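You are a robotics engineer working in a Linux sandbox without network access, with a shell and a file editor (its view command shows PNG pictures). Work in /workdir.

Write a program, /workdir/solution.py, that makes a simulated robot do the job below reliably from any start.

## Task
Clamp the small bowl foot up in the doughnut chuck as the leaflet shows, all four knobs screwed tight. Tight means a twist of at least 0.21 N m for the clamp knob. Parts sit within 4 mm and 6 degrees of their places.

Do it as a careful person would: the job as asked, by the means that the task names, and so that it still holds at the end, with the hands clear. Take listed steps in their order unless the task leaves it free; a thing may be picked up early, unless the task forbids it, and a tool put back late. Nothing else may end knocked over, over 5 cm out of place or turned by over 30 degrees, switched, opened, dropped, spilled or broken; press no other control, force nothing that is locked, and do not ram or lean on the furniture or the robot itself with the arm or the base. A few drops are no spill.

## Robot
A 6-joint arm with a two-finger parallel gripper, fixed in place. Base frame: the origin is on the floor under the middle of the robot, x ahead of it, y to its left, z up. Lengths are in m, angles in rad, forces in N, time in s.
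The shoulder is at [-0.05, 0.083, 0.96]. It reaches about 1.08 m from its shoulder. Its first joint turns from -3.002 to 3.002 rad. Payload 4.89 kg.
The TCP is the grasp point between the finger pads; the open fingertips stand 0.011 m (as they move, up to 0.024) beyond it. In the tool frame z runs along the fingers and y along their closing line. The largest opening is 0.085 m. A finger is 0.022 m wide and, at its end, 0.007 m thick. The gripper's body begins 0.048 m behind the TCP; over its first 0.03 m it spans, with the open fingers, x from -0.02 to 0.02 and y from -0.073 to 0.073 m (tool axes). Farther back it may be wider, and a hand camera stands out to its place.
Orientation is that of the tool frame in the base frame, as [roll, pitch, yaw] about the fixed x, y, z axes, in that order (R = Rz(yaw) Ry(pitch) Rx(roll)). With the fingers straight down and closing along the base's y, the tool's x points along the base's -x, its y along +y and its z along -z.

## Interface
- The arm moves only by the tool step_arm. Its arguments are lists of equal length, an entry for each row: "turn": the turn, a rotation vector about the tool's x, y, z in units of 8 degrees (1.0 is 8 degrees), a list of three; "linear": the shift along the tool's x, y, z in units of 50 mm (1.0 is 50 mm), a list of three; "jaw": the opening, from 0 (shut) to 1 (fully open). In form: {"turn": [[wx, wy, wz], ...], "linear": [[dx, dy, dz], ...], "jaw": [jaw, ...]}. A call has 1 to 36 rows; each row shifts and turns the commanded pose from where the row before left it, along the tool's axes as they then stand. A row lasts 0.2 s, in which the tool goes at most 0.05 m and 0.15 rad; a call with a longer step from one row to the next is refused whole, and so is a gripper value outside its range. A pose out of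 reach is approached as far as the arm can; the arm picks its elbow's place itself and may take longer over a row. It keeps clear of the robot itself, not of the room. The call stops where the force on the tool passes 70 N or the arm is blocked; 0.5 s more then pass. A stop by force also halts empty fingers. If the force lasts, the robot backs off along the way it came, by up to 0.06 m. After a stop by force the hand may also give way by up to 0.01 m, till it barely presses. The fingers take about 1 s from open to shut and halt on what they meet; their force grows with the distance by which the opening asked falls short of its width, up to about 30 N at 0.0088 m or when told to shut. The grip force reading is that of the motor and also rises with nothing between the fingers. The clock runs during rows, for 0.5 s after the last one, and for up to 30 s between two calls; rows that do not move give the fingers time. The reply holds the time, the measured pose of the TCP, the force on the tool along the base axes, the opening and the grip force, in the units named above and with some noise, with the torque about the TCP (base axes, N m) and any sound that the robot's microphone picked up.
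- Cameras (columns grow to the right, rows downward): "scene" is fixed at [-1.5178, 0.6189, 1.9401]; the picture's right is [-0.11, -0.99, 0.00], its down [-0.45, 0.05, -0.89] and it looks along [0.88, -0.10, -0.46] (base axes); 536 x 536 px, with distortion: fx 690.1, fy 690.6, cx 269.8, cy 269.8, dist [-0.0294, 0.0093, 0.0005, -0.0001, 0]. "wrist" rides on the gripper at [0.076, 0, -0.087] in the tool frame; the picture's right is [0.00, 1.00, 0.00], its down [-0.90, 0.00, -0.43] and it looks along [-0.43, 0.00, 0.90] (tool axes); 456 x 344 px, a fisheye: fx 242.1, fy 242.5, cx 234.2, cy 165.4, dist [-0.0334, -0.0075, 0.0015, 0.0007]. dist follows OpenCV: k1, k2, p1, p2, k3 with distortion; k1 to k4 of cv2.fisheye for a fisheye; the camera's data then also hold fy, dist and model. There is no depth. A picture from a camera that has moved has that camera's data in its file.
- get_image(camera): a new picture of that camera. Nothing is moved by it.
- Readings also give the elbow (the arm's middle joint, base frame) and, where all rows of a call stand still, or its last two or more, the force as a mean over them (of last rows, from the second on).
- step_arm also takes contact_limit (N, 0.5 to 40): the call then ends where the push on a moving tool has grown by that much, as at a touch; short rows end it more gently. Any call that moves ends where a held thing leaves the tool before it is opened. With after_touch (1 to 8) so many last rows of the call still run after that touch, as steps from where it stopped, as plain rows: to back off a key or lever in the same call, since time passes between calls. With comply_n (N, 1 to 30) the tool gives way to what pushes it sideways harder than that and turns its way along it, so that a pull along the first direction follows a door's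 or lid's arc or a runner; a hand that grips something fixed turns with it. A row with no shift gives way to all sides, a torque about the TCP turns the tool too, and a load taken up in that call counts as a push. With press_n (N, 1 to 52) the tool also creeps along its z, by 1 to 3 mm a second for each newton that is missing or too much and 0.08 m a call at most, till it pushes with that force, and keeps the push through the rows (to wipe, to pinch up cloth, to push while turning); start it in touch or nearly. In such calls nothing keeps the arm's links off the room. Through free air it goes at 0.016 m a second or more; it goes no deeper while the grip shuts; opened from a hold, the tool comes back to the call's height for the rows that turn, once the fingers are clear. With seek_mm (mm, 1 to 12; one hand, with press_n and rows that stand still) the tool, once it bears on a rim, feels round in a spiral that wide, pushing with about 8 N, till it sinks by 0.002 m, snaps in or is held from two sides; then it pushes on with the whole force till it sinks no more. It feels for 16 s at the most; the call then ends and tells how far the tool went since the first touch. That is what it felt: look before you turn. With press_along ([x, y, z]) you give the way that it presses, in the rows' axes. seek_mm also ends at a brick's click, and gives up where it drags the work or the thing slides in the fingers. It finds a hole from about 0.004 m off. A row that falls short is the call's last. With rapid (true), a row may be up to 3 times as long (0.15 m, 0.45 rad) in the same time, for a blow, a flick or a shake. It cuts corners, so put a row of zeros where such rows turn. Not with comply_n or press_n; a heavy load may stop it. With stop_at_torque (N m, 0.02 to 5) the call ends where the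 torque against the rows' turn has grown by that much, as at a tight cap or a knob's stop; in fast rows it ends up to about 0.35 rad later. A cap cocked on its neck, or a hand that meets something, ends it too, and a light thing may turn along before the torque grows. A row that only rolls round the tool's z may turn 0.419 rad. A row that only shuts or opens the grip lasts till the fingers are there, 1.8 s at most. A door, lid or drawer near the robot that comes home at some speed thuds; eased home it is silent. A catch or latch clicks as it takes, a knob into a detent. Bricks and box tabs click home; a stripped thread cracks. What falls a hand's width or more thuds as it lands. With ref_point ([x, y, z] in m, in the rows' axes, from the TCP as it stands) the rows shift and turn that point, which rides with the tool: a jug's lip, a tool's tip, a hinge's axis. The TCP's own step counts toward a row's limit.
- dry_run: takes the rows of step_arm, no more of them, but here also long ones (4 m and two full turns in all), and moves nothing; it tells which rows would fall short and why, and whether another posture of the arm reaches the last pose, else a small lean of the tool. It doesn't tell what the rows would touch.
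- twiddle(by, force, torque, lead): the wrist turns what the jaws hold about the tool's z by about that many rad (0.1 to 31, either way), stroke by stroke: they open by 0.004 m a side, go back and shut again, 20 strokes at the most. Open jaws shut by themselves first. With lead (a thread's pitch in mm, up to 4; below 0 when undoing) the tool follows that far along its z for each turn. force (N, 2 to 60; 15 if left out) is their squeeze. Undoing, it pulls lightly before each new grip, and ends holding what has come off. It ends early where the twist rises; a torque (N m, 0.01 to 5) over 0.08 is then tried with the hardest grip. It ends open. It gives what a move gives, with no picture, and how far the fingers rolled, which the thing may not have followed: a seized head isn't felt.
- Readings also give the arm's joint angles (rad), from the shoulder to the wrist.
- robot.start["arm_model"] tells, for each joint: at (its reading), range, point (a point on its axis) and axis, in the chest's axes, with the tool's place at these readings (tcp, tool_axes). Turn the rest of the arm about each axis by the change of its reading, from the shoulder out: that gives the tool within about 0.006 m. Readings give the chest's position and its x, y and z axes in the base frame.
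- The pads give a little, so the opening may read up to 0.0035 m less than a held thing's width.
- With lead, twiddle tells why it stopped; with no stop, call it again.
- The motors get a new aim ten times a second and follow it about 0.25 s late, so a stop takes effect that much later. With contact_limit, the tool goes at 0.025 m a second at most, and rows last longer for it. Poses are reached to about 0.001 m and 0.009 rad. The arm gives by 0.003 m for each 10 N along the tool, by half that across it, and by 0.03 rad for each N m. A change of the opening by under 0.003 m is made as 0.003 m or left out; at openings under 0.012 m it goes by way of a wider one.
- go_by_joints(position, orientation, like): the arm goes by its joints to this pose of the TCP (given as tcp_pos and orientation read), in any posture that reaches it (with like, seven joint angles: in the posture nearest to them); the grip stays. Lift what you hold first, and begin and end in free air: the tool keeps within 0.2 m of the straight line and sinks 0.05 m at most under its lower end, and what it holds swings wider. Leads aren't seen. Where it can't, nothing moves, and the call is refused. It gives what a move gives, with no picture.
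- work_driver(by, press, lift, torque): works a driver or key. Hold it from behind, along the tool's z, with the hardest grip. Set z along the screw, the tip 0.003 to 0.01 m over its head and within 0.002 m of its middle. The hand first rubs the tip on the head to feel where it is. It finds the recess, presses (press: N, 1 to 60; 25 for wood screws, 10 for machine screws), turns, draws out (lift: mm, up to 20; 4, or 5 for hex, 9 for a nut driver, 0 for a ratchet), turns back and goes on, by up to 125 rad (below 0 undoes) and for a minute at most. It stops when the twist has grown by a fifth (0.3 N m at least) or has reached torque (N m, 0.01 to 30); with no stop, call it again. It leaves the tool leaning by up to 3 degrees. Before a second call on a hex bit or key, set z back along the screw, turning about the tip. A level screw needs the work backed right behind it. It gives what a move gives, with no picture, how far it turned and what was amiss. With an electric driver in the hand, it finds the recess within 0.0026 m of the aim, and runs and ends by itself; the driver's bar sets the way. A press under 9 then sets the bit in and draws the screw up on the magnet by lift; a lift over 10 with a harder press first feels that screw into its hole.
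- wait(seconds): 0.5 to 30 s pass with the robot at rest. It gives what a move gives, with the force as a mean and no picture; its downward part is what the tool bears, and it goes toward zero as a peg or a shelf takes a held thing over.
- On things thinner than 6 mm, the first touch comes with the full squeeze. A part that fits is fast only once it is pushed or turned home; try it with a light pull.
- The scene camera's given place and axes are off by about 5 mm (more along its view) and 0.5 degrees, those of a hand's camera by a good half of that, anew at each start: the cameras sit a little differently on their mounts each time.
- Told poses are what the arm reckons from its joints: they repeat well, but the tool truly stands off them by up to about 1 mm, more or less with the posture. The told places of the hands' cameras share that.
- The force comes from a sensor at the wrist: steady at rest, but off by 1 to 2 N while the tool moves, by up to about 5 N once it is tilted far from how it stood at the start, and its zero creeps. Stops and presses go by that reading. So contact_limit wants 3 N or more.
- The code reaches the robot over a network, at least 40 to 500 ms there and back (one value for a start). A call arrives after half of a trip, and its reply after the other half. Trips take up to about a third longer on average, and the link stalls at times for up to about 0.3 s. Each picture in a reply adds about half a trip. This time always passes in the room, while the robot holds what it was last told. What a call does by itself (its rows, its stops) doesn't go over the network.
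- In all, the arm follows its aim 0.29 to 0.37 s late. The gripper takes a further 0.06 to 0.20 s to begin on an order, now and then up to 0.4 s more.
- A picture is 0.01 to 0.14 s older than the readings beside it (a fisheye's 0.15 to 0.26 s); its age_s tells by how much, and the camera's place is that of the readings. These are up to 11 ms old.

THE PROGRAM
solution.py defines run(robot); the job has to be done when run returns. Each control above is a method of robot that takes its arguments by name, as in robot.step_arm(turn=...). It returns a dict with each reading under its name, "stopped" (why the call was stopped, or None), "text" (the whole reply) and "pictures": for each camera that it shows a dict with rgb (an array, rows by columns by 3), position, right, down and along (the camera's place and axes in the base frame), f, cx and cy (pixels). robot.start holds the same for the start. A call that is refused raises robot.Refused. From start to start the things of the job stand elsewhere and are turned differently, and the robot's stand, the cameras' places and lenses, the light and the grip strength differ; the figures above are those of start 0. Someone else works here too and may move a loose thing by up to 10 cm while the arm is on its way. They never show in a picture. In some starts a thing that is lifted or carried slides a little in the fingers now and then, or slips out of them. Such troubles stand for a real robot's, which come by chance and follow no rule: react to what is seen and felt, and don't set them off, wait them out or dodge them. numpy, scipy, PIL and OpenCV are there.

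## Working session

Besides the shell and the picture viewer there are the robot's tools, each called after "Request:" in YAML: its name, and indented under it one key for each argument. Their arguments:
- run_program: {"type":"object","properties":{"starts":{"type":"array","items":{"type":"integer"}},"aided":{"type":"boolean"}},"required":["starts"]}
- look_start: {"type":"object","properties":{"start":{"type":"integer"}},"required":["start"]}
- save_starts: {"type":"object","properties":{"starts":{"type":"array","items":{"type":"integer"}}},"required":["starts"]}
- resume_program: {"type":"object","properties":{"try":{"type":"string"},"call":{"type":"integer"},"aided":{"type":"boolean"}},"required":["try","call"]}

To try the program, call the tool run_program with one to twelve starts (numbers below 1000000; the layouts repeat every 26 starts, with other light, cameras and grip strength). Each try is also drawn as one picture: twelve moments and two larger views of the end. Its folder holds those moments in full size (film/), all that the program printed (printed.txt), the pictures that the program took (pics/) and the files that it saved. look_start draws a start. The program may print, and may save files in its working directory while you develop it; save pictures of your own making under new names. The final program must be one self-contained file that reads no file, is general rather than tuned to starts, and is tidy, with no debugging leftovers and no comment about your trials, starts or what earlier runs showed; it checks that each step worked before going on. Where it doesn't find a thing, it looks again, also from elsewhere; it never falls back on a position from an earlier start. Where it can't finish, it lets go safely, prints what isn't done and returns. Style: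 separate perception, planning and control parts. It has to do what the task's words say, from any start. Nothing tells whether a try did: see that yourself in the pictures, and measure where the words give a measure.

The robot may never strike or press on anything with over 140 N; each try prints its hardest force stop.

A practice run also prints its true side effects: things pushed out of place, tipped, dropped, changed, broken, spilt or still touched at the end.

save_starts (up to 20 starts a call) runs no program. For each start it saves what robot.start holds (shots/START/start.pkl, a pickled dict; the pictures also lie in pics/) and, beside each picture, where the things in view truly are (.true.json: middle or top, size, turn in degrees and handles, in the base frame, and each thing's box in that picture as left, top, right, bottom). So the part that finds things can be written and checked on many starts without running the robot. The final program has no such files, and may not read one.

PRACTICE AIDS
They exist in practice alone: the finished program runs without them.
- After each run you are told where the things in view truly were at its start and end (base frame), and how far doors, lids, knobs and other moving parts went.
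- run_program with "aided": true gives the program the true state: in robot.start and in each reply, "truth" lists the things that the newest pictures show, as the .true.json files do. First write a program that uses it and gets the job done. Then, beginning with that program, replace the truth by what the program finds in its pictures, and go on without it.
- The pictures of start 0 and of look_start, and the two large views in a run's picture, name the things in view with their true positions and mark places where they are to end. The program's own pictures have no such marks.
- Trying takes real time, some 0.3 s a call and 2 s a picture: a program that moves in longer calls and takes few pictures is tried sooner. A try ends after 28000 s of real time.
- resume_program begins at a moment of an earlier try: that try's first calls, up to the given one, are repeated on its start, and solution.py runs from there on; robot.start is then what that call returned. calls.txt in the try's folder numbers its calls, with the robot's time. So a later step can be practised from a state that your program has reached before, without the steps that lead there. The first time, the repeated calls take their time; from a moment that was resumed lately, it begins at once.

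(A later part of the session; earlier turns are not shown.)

```bash
cd /workdir && cat src/00_head.py src/05_dims.py src/10_camera.py src/12_bench.py
```

```text
"""Clamp the small bowl, foot up, in the doughnut chuck.

The leaflet's order: centring block, rim pad, bowl, cork collar, four stop
sleeves, clamp ring, four clamp knobs.

The file has four parts: perception (pictures to places), planning (places to
poses and paths), control (poses to calls of the robot) and the job itself.
Lengths are in metres, angles in radians, forces in newtons.
"""
from dataclasses import dataclass, replace
from functools import cached_property, lru_cache
from itertools import product

import cv2
import numpy as np
from scipy import ndimage
from scipy.optimize import least_squares
from scipy.spatial.transform import Rotation

UP = np.array([0.0, 0.0, 1.0])
BENCH_Z = 0.74


class Trouble(Exception):
    """A step did not work; the message says what was seen or felt."""


class Slipped(Trouble):
    """The part that was held is no longer in the fingers."""


def unit(vector):
    return vector / np.maximum(np.linalg.norm(vector, axis=-1, keepdims=True), 1e-12)


def wrap(angle, period=2 * np.pi):
    return (angle + period / 2) % period - period / 2


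def heading(angle):
    """Level unit vector (or vectors) at this angle from the base's x."""
    return np.stack([np.cos(angle), np.sin(angle), np.zeros_like(angle)], -1)


def bearing(vector):
    return np.arctan2(vector[1], vector[0])


def at_height(point, z):
    return np.array([point[0], point[1], z])


def apart(a, b):
    """Level distance between two points."""
    return float(np.hypot(a[0] - b[0], a[1] - b[1]))


def angle_between(a, b):
    return float(np.arctan2(np.linalg.norm(np.cross(a, b)), a @ b))


def turn(rotation_vector):
    return Rotation.from_rotvec(rotation_vector).as_matrix()


def turn_vector(matrix):
    return Rotation.from_matrix(matrix).as_rotvec()


@dataclass
class Pose:
    """Place and axes of the tool in the base frame."""
    p: np.ndarray
    R: np.ndarray

    @staticmethod
    def hand(p, yaw, lean=0.0):
        """Fingers down, camera facing `yaw`; `lean` swings the fingertips that way."""
        down = np.diag([-1.0, 1.0, -1.0])
        return Pose(np.array(p, float), turn(UP * yaw) @ down @ turn([0, -lean, 0]))

    @property
    def yaw(self):
        return bearing(self.R[:, 1]) - np.pi / 2

    def shifted(self, shift):
        return Pose(self.p + shift, self.R)

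    def nudged(self, twist):
        """Shifted by twist[:3] and turned about its own origin by twist[3:], both in base axes."""
        return Pose(self.p + twist[:3], turn(twist[3:]) @ self.R)

    def near(self, other, distance, angle):
        return np.linalg.norm(self.p - other.p) < distance and np.trace(self.R.T @ other.R) > 1 + 2 * np.cos(angle)

    def __matmul__(self, other):
        return Pose(self.to_base(other.p), self.R @ other.R)

    def inverse(self):
        return Pose(-self.p @ self.R, self.R.T)

    def to_base(self, points):
        return self.p + np.asarray(points) @ self.R.T

    def to_tool(self, points):
        return (np.asarray(points) - self.p) @ self.R


def standing(place, yaw=0.0):
    """Frame of a thing that stands level."""
    return Pose(np.array(place, float), turn(UP * yaw))


# ------------------------------------------------------------------- the parts

# Tints of the materials (see `tint`), as differences from the bench's green.
WOOD = np.array([0.225, -0.21, 0.35])
RUBBER = np.array([-0.24, 0.37, -0.17])
CORK = np.array([0.36, -0.34, 0.19])
CHERRY = np.array([0.49, -0.31, -0.15])
RED = np.array([1.0, 0.06, -0.5])
PAPER = np.array([0.10, 0.055, 0.35])
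STEEL = np.array([0.1, 0.06, 0.3])

# The chuck's frame lies in the middle of its disc's top, with a stud on its x axis.
CHUCK_Z, CHUCK_RADIUS, CHUCK_THICKNESS = BENCH_Z + 0.056, 0.096, 0.018
STUDS = 0.079 * heading(np.arange(4) * np.pi / 2)
STUD_RADIUS, STUD_HEIGHT, PIN_HEIGHT = 0.004, 0.084, 0.015


@dataclass(frozen=True, eq=False)
class Kind:
    """A turned part; its frame lies in the middle of its underside."""
    name: str
    material: np.ndarray
    profile: tuple
    bore: float = 0.0

    @property
    def radius(self):
        return max(radius for radius, _ in self.profile)

    @property
    def height(self):
        return self.profile[-1][1]


BLOCK = Kind("centring block", WOOD, ((0.048, 0), (0.048, 0.014), (0.036, 0.028), (0.016, 0.028), (0.016, 0.040)))
PAD = Kind("rim pad", RUBBER, ((0.068, 0), (0.068, 0.008)), bore=0.049)
BOWL = Kind("bowl", CHERRY, ((0.0554, 0), (0.0554, 0.012), (0.053, 0.024), (0.0487, 0.035), (0.0415, 0.046),
                             (0.022, 0.046), (0.022, 0.060)))
COLLAR = Kind("cork collar", CORK, ((0.044, 0), (0.044, 0.008)), bore=0.023)
SLEEVE = Kind("stop sleeve", STEEL, ((0.0094, 0), (0.0094, 0.062)), bore=0.0045)
RING = Kind("clamp ring", WOOD, ((0.092, 0), (0.092, 0.012)), bore=0.034)
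KNOB = Kind("clamp knob", RED, ((0.011, 0), (0.011, 0.006), (0.0153, 0.007), (0.0153, 0.018)), bore=0.004)
RING_HOLE = 0.005

# The leaflet's order, and for each part the places of its underside in the chuck's frame.
SEATS = {BLOCK: [0 * UP], PAD: [0 * UP], BOWL: [0.008 * UP], COLLAR: [0.054 * UP], SLEEVE: list(STUDS),
         RING: [0.062 * UP], KNOB: list(STUDS + 0.074 * UP)}
PARTS = tuple(SEATS)


@dataclass(eq=False)
class Thing:
    kind: Kind
    frame: Pose

    @property
    def middle(self):
        return self.frame.to_base(UP * self.kind.height / 2)

    @property
    def tilt(self):
        return angle_between(self.frame.R[:, 2], UP)

    def surface(self):
        """Points about 8 mm apart on the part's outside."""
        profile = np.array(self.kind.profile)
        steps = np.r_[0, np.cumsum(np.linalg.norm(np.diff(profile, axis=0), axis=1))]
        marks = np.union1d(steps, np.arange(0, steps[-1], 0.012))
        rings = zip(np.interp(marks, steps, profile[:, 0]), np.interp(marks, steps, profile[:, 1]))
        return self.frame.to_base(np.concatenate([circle(radius, height, max(8, int(radius * 700)))[0]
                                                  for radius, height in rings]))


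# ------------------------------------------------------------------ perception

def finger_reach(gap):
    """How far the fingertips stand beyond the TCP; they swing on parallel links."""
    return np.sqrt(0.0572 ** 2 - (gap / 2 - 0.0049) ** 2) - 0.0318


def hand_boxes(gap):
    """The gripper as boxes (low corner, high corner) in the tool frame."""
    tip, half = finger_reach(gap), gap / 2
    boxes = [((-0.020, -0.045, -0.098), (0.020, 0.045, -0.050))]
    for x, y0, y1, z0, z1 in ((0.011, half, half + 0.009, tip - 0.005, tip),
                              (0.011, half, half + 0.014, tip - 0.039, tip - 0.005),
                              (0.014, half - 0.002, half + 0.031, -0.050, tip - 0.039),
                              (0.020, max(half - 0.012, 0.009), half + 0.012, -0.050, tip - 0.050),
                              (0.011, 0.045, max(0.066, half + 0.031), -0.085, -0.042)):
        boxes += [((-x, y0, z0), (x, y1, z1)), ((-x, -y1, z0), (x, -y0, z1))]
    return np.array(boxes)


def tint(rgb):
    """Log red/green, log blue/green and log green: a colour cast only shifts these."""
    logs = np.log(np.maximum(rgb, 0) + 4.0)
    return np.stack([logs[..., 0] - logs[..., 1], logs[..., 2] - logs[..., 1], logs[..., 1]], -1)


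def in_sight(points, eye, screens):
    """Which points are not hidden from the eye by any of these level discs (middle, radius)."""
    to_eye, clear = eye - points, np.ones(points.shape[:-1], bool)
    for middle, radius in screens:
        rise = middle[2] - points[..., 2]
        crossing = points[..., :2] + to_eye[..., :2] * (rise / to_eye[..., 2])[..., None]
        clear &= (rise < 0.002) | (np.sum((crossing - middle[:2]) ** 2, -1) > (radius + 0.002) ** 2)
    return clear


class View:
    """A picture with its camera.

    `mount` corrects the camera's told place and axes. `screens` are level discs
    (middle, radius) that are known to hide what lies behind them.
    """

    def __init__(self, picture, mount=None, tool=None, gap=None):
        self.rgb, self.screens = picture["rgb"].astype(np.float32), []
        self.mount = np.zeros(6) if mount is None else mount
        self.tool, self.gap = tool, gap
        self.told_place = np.array(picture["position"], float)
        axes = np.array([picture["right"], picture["down"], picture["along"]], float)
        self.told_axes = Rotation.from_matrix(axes.T).as_matrix()
        self.focal = np.array([picture["f"], picture["fy"]], float)
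        self.centre = np.array([picture["cx"], picture["cy"]], float) - 0.5
        self.dist = np.array(picture["dist"], float)
        self.fisheye = picture["model"] == "fisheye"
        self.usable = self._usable_pixels()

    @property
    def place(self):
        return self.told_place + self.told_axes @ self.mount[:3]

    @property
    def axes(self):
        return self.told_axes @ turn(self.mount[3:])

    def _usable_pixels(self):
        """1 where a pixel shows the room, 0 on the picture's border and on the gripper."""
        height, width = self.rgb.shape[:2]
        usable = np.zeros((height, width), np.float32)
        usable[2:-2, 2:-2] = 1
        if self.tool is None:
            return usable
        spots = np.moveaxis(np.mgrid[0:width:2, 0:height:2], 0, -1) + 0.5
        hidden = np.linalg.norm(spots - self.centre, axis=-1) > self.focal[0]
        eye, rays = self.tool.to_tool(self.place), self.rays(spots) @ self.tool.R + 1e-12
        margin = 0.0015 if self.mount.any() else 0.004
        for low, high in hand_boxes(self.gap):
            near, far = (low - margin - eye) / rays, (high + margin - eye) / rays
            hidden |= np.minimum(near, far).max(-1) < np.maximum(near, far).min(-1)
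        return usable * ~np.kron(hidden.T, np.ones((2, 2), bool))[:height, :width]

    def _bend(self, value):
        """The lens's distortion of an angle (fisheye) or a slope (plain lens)."""
        k = self.dist
        return value * np.polyval([k[3], k[2], k[1], k[0], 1] if self.fisheye else [k[4], k[1], k[0], 1], value ** 2)

    def rays(self, spots):
        flat = (np.asarray(spots, float) - self.centre) / self.focal
        bent = np.maximum(np.linalg.norm(flat, axis=-1, keepdims=True), 1e-9)
        straight = bent
        for _ in range(5):
            straight = straight * bent / self._bend(straight)
        angle = straight if self.fisheye else np.arctan(straight)
        return np.concatenate([flat / bent * np.sin(angle), np.cos(angle)], -1) @ self.axes.T

    def project(self, points):
        local = (np.asarray(points, float) - self.place) @ self.axes
        flat, depth = local[..., :2], local[..., 2:]
        radius = np.maximum(np.linalg.norm(flat, axis=-1, keepdims=True), 1e-12)
        angle = np.arctan2(radius, depth)
        bent = self._bend(np.minimum(angle, 1.6) if self.fisheye else np.tan(np.minimum(angle, 1.1)))
        return flat / radius * bent * self.focal + self.centre

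    def pixels(self, spots):
        """Colours at picture positions, and whether each is a usable one."""
        flat = spots.reshape(-1, 2).astype(np.float32)
        count = len(flat)
        grid = np.resize(flat, (count // 1024 + 1, 1024, 2))
        colours = cv2.remap(self.rgb, grid, None, cv2.INTER_LINEAR).reshape(-1, 3)[:count]
        seen = cv2.remap(self.usable, grid, None, cv2.INTER_LINEAR).reshape(-1)[:count] > 0.99
        return colours.reshape(*spots.shape[:-1], 3), seen.reshape(spots.shape[:-1])

    @cached_property
    def well_inside(self):
        return cv2.erode(self.usable, np.ones((25, 25))) > 0

    def shows_well(self, points, tool=None):
        """Which points this camera shows near by, from above and clear of the gripper, were the tool at `tool`."""
        motion = self.tool @ (tool or self.tool).inverse()
        eye = motion.to_tool(self.place)
        spots = np.clip(self.project(motion.to_base(points)), 0, np.array(self.usable.shape[::-1]) - 1).astype(int)
        distance = np.linalg.norm(eye - points, axis=-1)
        return (self.well_inside[spots[:, 1], spots[:, 0]] & (distance < 0.42)
                & (eye[2] - points[:, 2] > 0.72 * distance) & in_sight(points, eye, self.screens))

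    def sample(self, points):
        colours, seen = self.pixels(self.project(points))
        return colours, seen & in_sight(points, self.place, self.screens)


class Grid:
    """Level square cells round a point; the first index runs along `yaw`."""

    def __init__(self, middle, half_length, half_width, cell, yaw=0.0):
        self.middle, self.cell = at_height(middle, 0.0), cell
        self.axes = heading(np.array([yaw, yaw + np.pi / 2]))
        self.half = np.round(np.array([half_length, half_width]) / cell).astype(int)
        self.shape = tuple(2 * self.half + 1)

    def point(self, index, z):
        return self.middle + (np.asarray(index) - self.half) * self.cell @ self.axes + z * UP

    def points(self, z):
        return self.point(np.moveaxis(np.indices(self.shape), 0, -1), z)

    def index(self, points):
        return (np.asarray(points) - self.middle) @ self.axes.T / self.cell + self.half

    def ring_mean(self, values, inner, outer):
        """For each cell, the mean of `values` over a ring round it (a disc for inner <= 0)."""
        size = int(outer / self.cell) + 1
        radius = np.hypot(*np.mgrid[-size:size + 1, -size:size + 1])
        kernel = np.clip(outer / self.cell - radius + 0.5, 0, 1)
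        if inner > 0:
            kernel *= np.clip(radius - inner / self.cell + 0.5, 0, 1)
        return cv2.filter2D(values.astype(np.float32), -1, (kernel / kernel.sum()).astype(np.float32),
                            borderType=cv2.BORDER_CONSTANT)


def likeness(shade, material, spread, darkest=-0.6):
    """0 to 1: how well tints (as differences from the bench's) match a material."""
    miss = np.sum((shade[..., :2] - material[:2]) ** 2, -1)
    return np.exp(-miss / (2 * spread ** 2)) * (shade[..., 2] > material[2] + darkest)


def bench_tint(view):
    """Tint of the bench top: the greenest large patch at bench height within the arm's reach."""
    points = Grid(np.zeros(3), 1.1, 1.1, 0.006).points(BENCH_Z)
    colours, seen = view.sample(points)
    tints = tint(cv2.blur(colours, (3, 3)))
    tints = tints[ndimage.binary_erosion(seen) & (tints[..., 2] > 3.7) & (tints[..., 1] < 0.05)
                  & (np.linalg.norm(points[..., :2], axis=-1) > 0.35)]
    if len(tints) < 500:
        return None
    warmth = tints[:, 0] + 0.5 * tints[:, 1]
    middle = np.median(tints[warmth <= np.percentile(warmth, 12)], 0)
    for _ in range(6):
        miss = np.linalg.norm(tints[:, :2] - middle[:2], axis=1)
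        middle = np.median(tints[miss <= max(0.04, miss.min())], 0)
    return middle


def spot_chuck(view, bench):
    """Rough middle of the whole wooden disc that is the chuck, and a score from 0 to 1."""
    grid = Grid(np.zeros(3), 1.15, 1.15, 0.005)
    points = grid.points(CHUCK_Z)
    colours, seen = view.sample(points)
    wood = likeness(tint(cv2.blur(colours, (3, 3))) - bench, WOOD, 0.09) * seen
    score = (0.5 * grid.ring_mean(wood, 0.04, CHUCK_RADIUS) + 0.5 * grid.ring_mean(wood, 0, 0.035)
             - 0.7 * grid.ring_mean(wood, CHUCK_RADIUS + 0.005, CHUCK_RADIUS + 0.03))
    score[np.abs(np.linalg.norm(points[..., :2], axis=-1) - 0.7) > 0.35] = 0
    best = np.unravel_index(score.argmax(), score.shape)
    return points[best], float(score[best])


def bare_bench(view, bench, grid):
    """Cells in which a view shows bare bench."""
    colours, seen = view.sample(grid.points(BENCH_Z))
    shade = tint(cv2.blur(colours, (3, 3))) - bench
    return seen & (np.linalg.norm(shade[..., :2], axis=-1) < 0.06) & (np.abs(shade[..., 2] + 0.3) < 0.7)


def large_patches(mask, least):
    """The patches of a mask that are not thin and have at least so many cells."""
    labels, _ = ndimage.label(ndimage.binary_opening(mask, iterations=2))
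    return (labels > 0) & (np.bincount(labels.ravel()) >= least)[labels]


def bench_cells(views, bench, grid):
    """Cells of bare bench, in patches that reach to near the grid's middle."""
    bare = large_patches(np.any([bare_bench(view, bench, grid) for view in views], 0), 0.01 / grid.cell ** 2)
    labels, _ = ndimage.label(bare)
    near = np.linalg.norm(grid.points(0.0) - grid.middle, axis=-1) < 0.25
    if not (bare & near).any():
        raise Trouble("no bench in view")
    return np.isin(labels, labels[bare & near])


def bench_facing(view, bench, chuck):
    """Yaw that looks straight across the bench: square to its edge on the robot's side."""
    grid = Grid(chuck, 0.6, 0.6, 0.005)
    cells = np.argwhere(bench_cells([view], bench, grid))
    points = grid.point(cells, 0.0)
    yaws = bearing(chuck) + np.radians(np.arange(-50, 50, 0.5))
    depths = points @ heading(yaws).T
    fronts = np.percentile(depths, 0.2, axis=0)
    return yaws[np.argmax(np.sum(depths < fronts + 0.02, axis=0))]


@dataclass
class Bench:
    """The bench top, in a frame whose x runs across it, away from the robot.

    Walls are taken to stand at its back and at its ends. `cards` holds the
    leaflets that lean on it, each as (foot's x, right end's y, left end's y).
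    """
    frame: Pose
    low: np.ndarray
    high: np.ndarray
    cards: list

    @property
    def yaw(self):
        return bearing(self.frame.R[:, 0])

    def room_at(self, points):
        """How far points lie inside the bench's open top."""
        flat = self.frame.to_tool(points)[..., :2]
        room = np.minimum(flat - self.low, self.high - flat).min(-1)
        for foot, right, left in self.cards:
            outside = np.stack([foot - flat[..., 0], right - flat[..., 1], flat[..., 1] - left])
            room = np.minimum(room, outside.max(0))
        return room


def measure_bench(views, bench, chuck, yaw):
    grid = Grid(chuck, 0.45, 1.0, 0.005, yaw)
    frame, points = standing(at_height(chuck, BENCH_Z), yaw), grid.points(BENCH_Z)
    flat = frame.to_tool(points)[..., :2]
    bare = bench_cells(views, bench, grid)
    low, high = np.percentile(flat[bare], [0.1, 99.9], axis=0)
    paper = np.any([seen & (likeness(tint(cv2.blur(colours, (2, 2))) - bench, PAPER, 0.035) > 0.4)
                    for colours, seen in (view.sample(points) for view in views)], 0)
    paper &= ~bare & np.all((flat > low + 0.02) & (flat < high - 0.04), -1)
    labels, count = ndimage.label(large_patches(ndimage.binary_closing(paper, np.ones((3, 9))), 60))
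    cards = []
    for label in range(1, count + 1):
        patch = labels == label
        columns = np.flatnonzero(patch.any(0))
        nearest = flat[patch.argmax(0)[columns], columns]
        foot = np.percentile(nearest[:, 0], 30)
        along = nearest[nearest[:, 0] < foot + 0.02, 1]
        if np.ptp(along) > 0.12:
            cards.append((foot - 0.005, along.min() - 0.005, along.max() + 0.005))
    return Bench(frame, low, high, cards)
```

```bash
cd /workdir && cat src/14_edges.py src/16_fit.py src/17_parts.py src/20_scene.py
```

```text
# Mixes of red, green and blue in which an edge is sought.
COLOUR = np.array([[1.0, -1.0, 0.0], [0.35, 0.35, -0.7], [0.12, 0.12, 0.12]])
HUE = COLOUR[:2]
BRIGHTNESS = np.full((1, 3), 1 / 3)


@dataclass
class Edges:
    """Points of a model's outline (in its own frame) and the lines on which a view shows them.

    `inside` and `outside` are the tints beside each edge; `sought` counts the points that were in sight.
    """
    view: View
    sought: int
    points: np.ndarray
    spots: np.ndarray
    normals: np.ndarray
    inside: np.ndarray
    outside: np.ndarray

    def only(self, keep):
        return Edges(self.view, self.sought, self.points[keep], self.spots[keep], self.normals[keep],
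                     self.inside[keep], self.outside[keep])

    def misses(self, frame):
        """Pixels by which the model, standing at `frame`, misses the edges."""
        return np.sum((self.view.project(frame.to_base(self.points)) - self.spots) * self.normals, -1)


def all_misses(found, frame):
    return np.concatenate([edges.misses(frame) for edges in found] + [np.zeros(0)])


def picture_normals(view, frame, line):
    """Picture positions of a line's points, and the directions that lead out of the model there."""
    points, tangents, outward = line
    spots = view.project(frame.to_base(points))
    normals = unit(view.project(frame.to_base(points + 1e-4 * tangents)) - spots)[:, ::-1] * [1, -1]
    out = view.project(frame.to_base(points + 1e-4 * outward)) - spots
    return spots, normals * np.sign(np.sum(normals * out, -1))[:, None]


def find_edges(view, frame, line, span, mix=COLOUR):
    """The strongest edge within `span` pixels of each point of a line (points, tangents, outward)."""
    points = line[0]
    spots, normals = picture_normals(view, frame, line)
    offsets = np.arange(-span - 2.5, span + 2.6, 0.5)
    across = spots[:, None] + offsets[:, None] * normals[:, None]
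    beside = np.array([-0.7, 0, 0.7])[:, None, None, None] * (normals[:, ::-1] * [1, -1])[:, None]
    colours, seen = view.pixels(across + beside)
    colours, seen = colours.mean(0), seen.all((0, 2)) & in_sight(frame.to_base(points), view.place, view.screens)
    slope = np.linalg.norm(ndimage.gaussian_filter1d(colours @ mix.T, 1.4, axis=1, order=1), axis=-1) * 2
    peak, rows = 5 + slope[:, 5:-5].argmax(1), np.arange(len(points))
    before, top, after = (slope[rows, peak + step] for step in (-1, 0, 1))
    exact = offsets[peak] + 0.25 * (before - after) / np.minimum(before - 2 * top + after, -1e-6)
    edges = Edges(view, int(seen.sum()), points, spots + exact[:, None] * normals, normals,
                  tint(colours[rows, peak - 5]), tint(colours[rows, peak + 5]))
    return edges.only(seen & (top >= np.maximum(before, after)) & (top > 1.5))


def circle(radius, height, count, hole=False, middle=0.0):
    outward = heading(np.arange(count) * 2 * np.pi / count)
    return np.array([middle + outward * radius + UP * height, np.cross(UP, outward), -outward if hole else outward])


def wall_in_view(view, frame, line, depth):
    """Pixels by which the wall under a rim shows beyond that rim; negative where it is turned away."""
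    spots, normals = picture_normals(view, frame, line)
    return np.sum((view.project(frame.to_base(line[0] - UP * depth)) - spots) * normals, -1)


def rod_sides(view, frame, foot, radius, heights):
    side = unit(np.cross(UP, frame.to_tool(view.place) - foot))
    outward = np.repeat([side, -side], len(heights), axis=0)
    points = foot + outward * radius + np.tile(heights, 2)[:, None] * UP
    return np.array([points, np.broadcast_to(UP, points.shape), outward])


def silhouette(view, frame, profile, count):
    """The outline of a turned shape in any pose, without the bridges over its hollows."""
    around = 72
    surface = np.concatenate([circle(radius, height, around)[0] for radius, height in profile])
    eye, middle = frame.to_tool(view.place), surface.mean(0)
    sight = unit(middle - eye)
    across = np.linalg.svd(sight[None])[2][1:]
    flat = (surface - eye) @ across.T / ((surface - eye) @ sight)[:, None]
    start = cv2.convexHull(flat.astype(np.float32), returnPoints=False)[:, 0]
    end = np.roll(start, -1)
    reached = np.r_[0, np.cumsum(np.linalg.norm(flat[end] - flat[start], axis=1))]
    piece, part = np.divmod(np.interp(np.arange(count) / count * reached[-1], reached, np.arange(len(reached))), 1)
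    start, end = start[piece.astype(int)], end[piece.astype(int)]
    tangents = surface[end] - surface[start]
    points = surface[start] + part[:, None] * tangents
    outward = unit(np.cross(tangents, points - eye))
    outward *= np.sign(np.sum(outward * (points - middle), -1))[:, None]
    return np.array([points, unit(tangents), outward])[:, np.abs(start // around - end // around) <= 1]


def solve(misses, count):
    """Parameters, in units of their spread, that make the misses (pixels) smallest."""
    def costs(values):
        return np.concatenate([misses(values), 0.4 * values])
    return least_squares(costs, np.zeros(count), loss="soft_l1", f_scale=0.3, max_nfev=20, ftol=1e-4).x


def chuck_edges(view, frame, bench, span, studs):
    rim = circle(CHUCK_RADIUS, 0.0, 90)
    rim = find_edges(view, frame, rim[:, wall_in_view(view, frame, rim, CHUCK_THICKNESS) < 0.2], span)
    found = [rim.only((likeness(rim.inside - bench, WOOD, 0.1) > 0.4)
                      & (np.linalg.norm((rim.outside - bench)[:, :2], axis=1) < 0.1))]
    for foot in STUDS if studs else ():
        sides = rod_sides(view, frame, foot, STUD_RADIUS, np.arange(0.008, 0.08, 0.003))
        rod = find_edges(view, frame, sides, span, HUE)
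        found.append(rod.only((likeness(rod.outside - bench, WOOD, 0.1) > 0.4)
                              & (likeness(rod.inside - bench, WOOD, 0.1, darkest=-9) < 0.3)))
    return found


def quarter_yaw(score):
    """Angle, within a quarter turn, at which four points on the studs' circle score best."""
    yaws = np.radians(np.arange(-45, 45, 0.5))
    points = np.linalg.norm(STUDS[0]) * heading(yaws[:, None] + np.arange(4) * np.pi / 2)
    return yaws[ndimage.gaussian_filter1d(score(points).sum(1), 4, mode="wrap").argmax()]


def measure_chuck(views, middle, bench):
    """Frame of the empty chuck. The camera mount that the views share is set right along with it."""
    mount, first = views[0].mount, standing(at_height(middle, CHUCK_Z))
    spread = np.array([0.003] * 3 + [0.006] * 3 + [0.02, 0.02, 0.0005, 0.05])

    def placed(values):
        steps = values * spread
        mount[:] = steps[:6]
        return first.nudged(np.r_[steps[6:9], 0, 0, steps[9]])

    def refit(frame, spans, studs):
        for span in spans:
            found = [edges for view in views for edges in chuck_edges(view, frame, bench, span, studs)]
            frame = placed(solve(lambda values: all_misses(found, placed(values)), len(spread)))
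        return frame, np.abs(all_misses(found, frame))

    def not_wood(feet):
        points = middle + feet[:, :, None] + np.linspace(0.004, 0.02, 5)[:, None] * UP
        return sum(np.sum(seen * (1 - likeness(tint(colours) - bench, WOOD, 0.1, darkest=-9)), -1)
                   for colours, seen in (view.sample(points) for view in views))

    middle = refit(first, (10, 4), studs=False)[0].p
    first = standing(at_height(middle, CHUCK_Z), quarter_yaw(not_wood))
    frame, misses = refit(first, (4, 2), studs=True)
    if len(misses) < 400 or np.median(misses) > 0.35:
        raise Trouble("what was taken for the chuck does not match its outline")
    return frame


def twists(axes, shifts, turns=(0, 0, 0)):
    """The ways in which a fit may move a frame: spreads of shifts along, and turns about, these axes."""
    ways = np.kron(np.eye(2), axes.T) * np.r_[shifts, turns][:, None]
    return ways[ways.any(1)]


@dataclass
class Match:
    """A part fitted to pictures: `hits` edge points lie on its outline, a `share` of those in sight."""
    thing: Thing
    hits: int
    share: float

    @property
    def good(self):
        return self.hits >= 18 and self.share >= 0.5


class PartFinder:
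    """Finds parts in views; colours are judged against the bench's tint."""

    def __init__(self, bench):
        self.bench = bench

    def looks_like(self, kind, tints):
        return likeness(tints - self.bench, kind.material, 0.2 if kind is KNOB else 0.1, darkest=-0.9)

    def edges(self, view, kind, frame, span):
        """Edges that a view shows of a part that stands about at `frame`."""
        def coloured(line):
            edges = find_edges(view, frame, line, span)
            step = np.linalg.norm((edges.inside - edges.outside)[:, :2], axis=1)
            return edges.only((self.looks_like(kind, edges.inside) > 0.25) & (step > 0.1))

        def shaded(line, reach=3):
            edges = find_edges(view, frame, line, min(span, reach), BRIGHTNESS)
            return edges.only(edges.inside[:, 2] > edges.outside[:, 2] + 0.1)

        def wall(rim):
            height = wall_in_view(view, frame, rim, kind.height)
            foot = rim - np.array([kind.height, 0, 0])[:, None, None] * UP
            return [coloured(rim[:, height < 0.5]), shaded(rim[:, height > 5]), coloured(foot[:, height > span + 4])]

        if kind in (PAD, COLLAR, RING):
            found = wall(circle(kind.radius, kind.height, 90)) + wall(circle(kind.bore, kind.height, 72, hole=True))
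            if kind is RING and span <= 3:
                found += [shaded(circle(RING_HOLE, kind.height, 20, True, stud)) for stud in STUDS]
            return found
        outline = silhouette(view, frame, kind.profile, 90 if kind.radius > 0.02 else 42)
        if kind in (BLOCK, BOWL):
            return [coloured(outline[:, (outline[0, :, 2] > 0.002) | (kind is BOWL)])]
        eye = frame.to_tool(view.place)
        end = kind.height if eye[2] > 0 else 0.0
        ends_on = abs(unit(eye)[2]) > 0.45
        found = [shaded(circle(kind.bore, end, 24, hole=True), 5)] if ends_on else []
        if kind is KNOB:
            return found + [coloured(outline)]
        if abs(frame.R[2, 2]) > 0.7:
            return found + [shaded(circle(kind.radius, end, 40), 4)]
        return [find_edges(view, frame, outline, span, BRIGHTNESS)]

    def fit(self, views, thing, ways, spans=(6, 3, 2)):
        """Moves a part in the given ways till its outline lies on the edges seen."""
        kind, first, frame = thing.kind, thing.frame, thing.frame
        for span in spans:
            found = [edges for view in views for edges in self.edges(view, kind, frame, span)]
            frame = first.nudged(solve(lambda mix: all_misses(found, first.nudged(mix @ ways)), len(ways)) @ ways)
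        hits = int(np.sum(np.abs(all_misses(found, frame)) < (1.3 if kind is KNOB else 0.7)))
        return Match(Thing(kind, frame), hits, hits / max(sum(edges.sought for edges in found), 1))

    def fit_level(self, views, thing):
        """Fit of a part that rests on a level surface."""
        match = self.fit(views, thing, twists(np.eye(3), (0.01, 0.01, 0)))
        if thing.kind is RING:
            turned = Thing(RING, self.ring_holes(views, match.thing.frame))
            match = self.fit(views, turned, twists(np.eye(3), (0.003, 0.003, 0), (0, 0, 0.03)), (3, 2))
        return match

    def fit_held(self, view, load):
        """Fit of a part held at about `load` (in the tool frame), by the simplest slide or swing that explains it."""
        kind, frame, axes = load.kind, view.tool @ load.frame, view.tool.R
        sink = np.concatenate([twists(np.eye(3), (0, 0, 0.005)), twists(axes, (0, 0.001, 0))])
        shift, swing = (twists(axes, (0.004, 0.002, 0.004), turns) for turns in ((0, 0, 0), (0.03, 0.05, 0.04)))
        models = {SLEEVE: [sink], KNOB: [sink], RING: [swing]}.get(kind, [sink, shift, swing])
        matches = [self.fit([view], Thing(kind, frame.shifted(-UP * sag)), ways)
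                   for ways in models for sag in (0, 0.006, 0.012)]
        most = max(match.hits for match in matches)
        return next(match for match in matches if match.hits >= 0.85 * most)

    def fit_free(self, views, thing):
        """Fit of a part that may sit a little off, high or askew."""
        tilts = (0.05, 0.05, 0) if thing.kind.bore > 0.01 else (0, 0, 0)
        return self.fit(views, thing, twists(np.eye(3), (0.005, 0.005, 0.004), tilts))

    def ring_holes(self, views, frame):
        """The clamp ring's frame, turned so that one of its four small holes lies on the x axis."""
        def unlike_the_rest(holes):
            score = np.zeros(holes.shape[:2])
            for view in views:
                colours, seen = view.sample(frame.to_base(holes + RING.height * UP))
                if seen.any():
                    tints = tint(colours)
                    score += seen * np.minimum(np.linalg.norm(tints - np.median(tints[seen], 0), axis=-1), 0.5)
            return score
        return frame @ standing(np.zeros(3), quarter_yaw(unlike_the_rest))

    def is_gone(self, view, thing):
        """Whether a view shows nothing but even, bare bench where a part was."""
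        points = np.concatenate([thing.surface(), thing.frame.to_base([[0, 0, thing.kind.height]] * 4)])
        colours, seen = view.sample(points)
        if seen.mean() < 0.5 or np.linalg.norm(view.place - thing.middle) > 0.45:
            return False
        shade = tint(colours[seen]) - self.bench
        if thing.kind is SLEEVE:
            return seen.all() and np.ptp(shade[:, 2]) < 0.3 and np.linalg.norm(shade[:, :2].mean(0)) < 0.05
        return np.mean(np.linalg.norm(shade[:, :2], axis=1) < 0.1) > 0.6

    def _template(self, view, kind, grid, floor):
        """For each cell: how much it looks like the middle of an upright part, and how much of that is in sight."""
        height = {BLOCK: 0.016, BOWL: 0.018}.get(kind, kind.height)
        colours, seen = view.sample(grid.points(floor + height))
        tints, radius = tint(colours), kind.radius

        def mean(values, inner, outer):
            return grid.ring_mean(values * seen, inner, outer) / (grid.ring_mean(seen, inner, outer) + 0.02)

        if kind is SLEEVE:
            rim, hole, around = (mean(tints[..., 2], *ring) for ring in ((0.0055, 0.0085), (0, 0.003), (0.0115, 0.015)))
            steel = mean(likeness(tints - self.bench, STEEL, 0.12, darkest=-9), 0.0055, 0.0085)
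            score = np.clip(np.minimum((rim - hole) * 1.2, (rim - around) * 3), 0, 1) * steel
            return score, np.clip(grid.ring_mean(seen, 0, 0.015) * 10 - 9, 0, 1)
        like = self.looks_like(kind, tints)
        score = mean(like, kind.bore * 1.05, radius * 0.93) - mean(like, radius + 0.005, radius + 0.012)
        if kind.bore > 0.01:
            score -= mean(like, 0, kind.bore - 0.004)
        return score, np.clip(grid.ring_mean(seen, 0, radius) * 2.5 - 1, 0, 1)

    def upright(self, views, kind, middle, reach, yaw, allowed, floor=BENCH_Z):
        """Matches for the parts of one kind that stand upright within `reach` (length, width) of a point."""
        grid = Grid(middle, *reach, min(max(kind.radius / 12, 0.00125), 0.003), yaw)
        points = grid.points(floor)
        total, weights = np.zeros(grid.shape), np.zeros(grid.shape)
        for view in views:
            score, weight = self._template(view, kind, grid, floor)
            weight = weight * (0.3 / np.linalg.norm(points - view.place, axis=-1)) ** 6
            total, weights = total + weight * score, weights + weight
        score = total / (weights + 0.01) * allowed(points)
        peaks = (score == ndimage.maximum_filter(score, int(2 * kind.radius / grid.cell))) & (score > 0.3)
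        matches = [self.fit_level(nearest_views(views, point), Thing(kind, standing(point))) for point in points[peaks]]
        return [match for match in matches if match.good]


def nearest_views(views, point):
    """The views that show a point about as large as the best of them does."""
    distances = np.array([np.linalg.norm(view.place - point) * (1 if view.sample(point[None] + UP * 0.03)[1][0] else 1.5)
                          for view in views])
    return [view for view, distance in zip(views, distances) if distance <= 1.3 * distances.min()]


class Scene:
    """What is known of the bench: the chuck, the parts seated on it, the loose parts, and other clutter."""

    def __init__(self, finder, bench, chuck):
        self.finder, self.bench, self.chuck = finder, bench, chuck
        self.seated, self.loose, self.clutter = [], [], []

    def screens(self):
        discs = [(self.chuck.p, CHUCK_RADIUS), (self.chuck.p - CHUCK_THICKNESS * UP, CHUCK_RADIUS)]
        return discs + [(thing.frame.to_base(height * UP), radius) for thing in self.seated
                        for radius, height in thing.kind.profile if radius > 0.02]

    def free_seats(self, kind):
        seats = self.chuck.to_base(SEATS[kind])
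        return [seat for seat in seats
                if all(apart(seat, thing.frame.p) > 0.02 for thing in self.seated if thing.kind is kind)]

    def loose_of(self, kind):
        return [thing for thing in self.loose if thing.kind is kind]

    def missing(self):
        return [kind for kind in PARTS if len(self.loose_of(kind)) < len(self.free_seats(kind))]

    def open_top(self, points):
        return self.bench.room_at(points) > 0

    def bench_points(self):
        """Points spread over the part of the bench top where the job's things can be."""
        points = Grid(self.bench.frame.to_base([0.03, 0.15, 0]), 0.25, 0.6, 0.02, self.bench.yaw).points(BENCH_Z)
        return points[self.open_top(points) & (np.linalg.norm((points - self.chuck.p)[..., :2], axis=-1) > 0.07)]

    def update(self, views, near=None):
        """Forgets the loose parts that these views show to be gone, and notes those that they show."""
        middle, reach = (self.bench.frame.to_base([0.03, 0.18, 0]), (0.25, 0.6)) if near is None else (near, (0.2, 0.2))
        self.loose = [thing for thing in self.loose if not any(self.finder.is_gone(view, thing) for view in views)]
        for kind in PARTS:
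            if self.free_seats(kind):
                for match in self.finder.upright(views, kind, middle, reach, self.bench.yaw, self.open_top):
                    self.note(match.thing)

    def note(self, thing):
        same = [known for known in self.loose_of(thing.kind)
                if np.linalg.norm(known.middle - thing.middle) < 1.5 * thing.kind.radius]
        if same:
            same[0].frame = thing.frame
        else:
            self.loose.append(thing)

    def note_clutter(self, views):
        """Whatever else stands on the bench, as (middle, radius, height) of a cylinder round it."""
        grid = Grid(self.chuck.p, 0.35, 1.0, 0.003, self.bench.yaw)
        points = grid.points(BENCH_Z)
        covered = np.any([view.sample(points)[1] for view in views], 0) & (self.bench.room_at(points) > 0.012)
        covered &= ~np.any([bare_bench(view, self.finder.bench, grid) for view in views], 0)
        covered &= self.bench.frame.to_tool(points)[..., 0] < min([foot for foot, _, _ in self.bench.cards] + [1.0]) - 0.012
        known = [(self.chuck.p, CHUCK_RADIUS + 0.02)] + [(thing.middle, thing.kind.radius) for thing in self.loose]
        for middle, radius in known:
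            covered &= np.linalg.norm((points - middle)[..., :2], axis=-1) > radius + 0.018
        labels, count = ndimage.label(ndimage.binary_opening(covered))
        self.clutter = []
        for label in range(1, count + 1):
            middle, radius = cv2.minEnclosingCircle(points[labels == label][:, :2].astype(np.float32))
            if 0.006 < radius < 0.08:
                self.clutter.append((at_height(middle, BENCH_Z), radius + 0.004, min(5 * radius, 0.16)))
```

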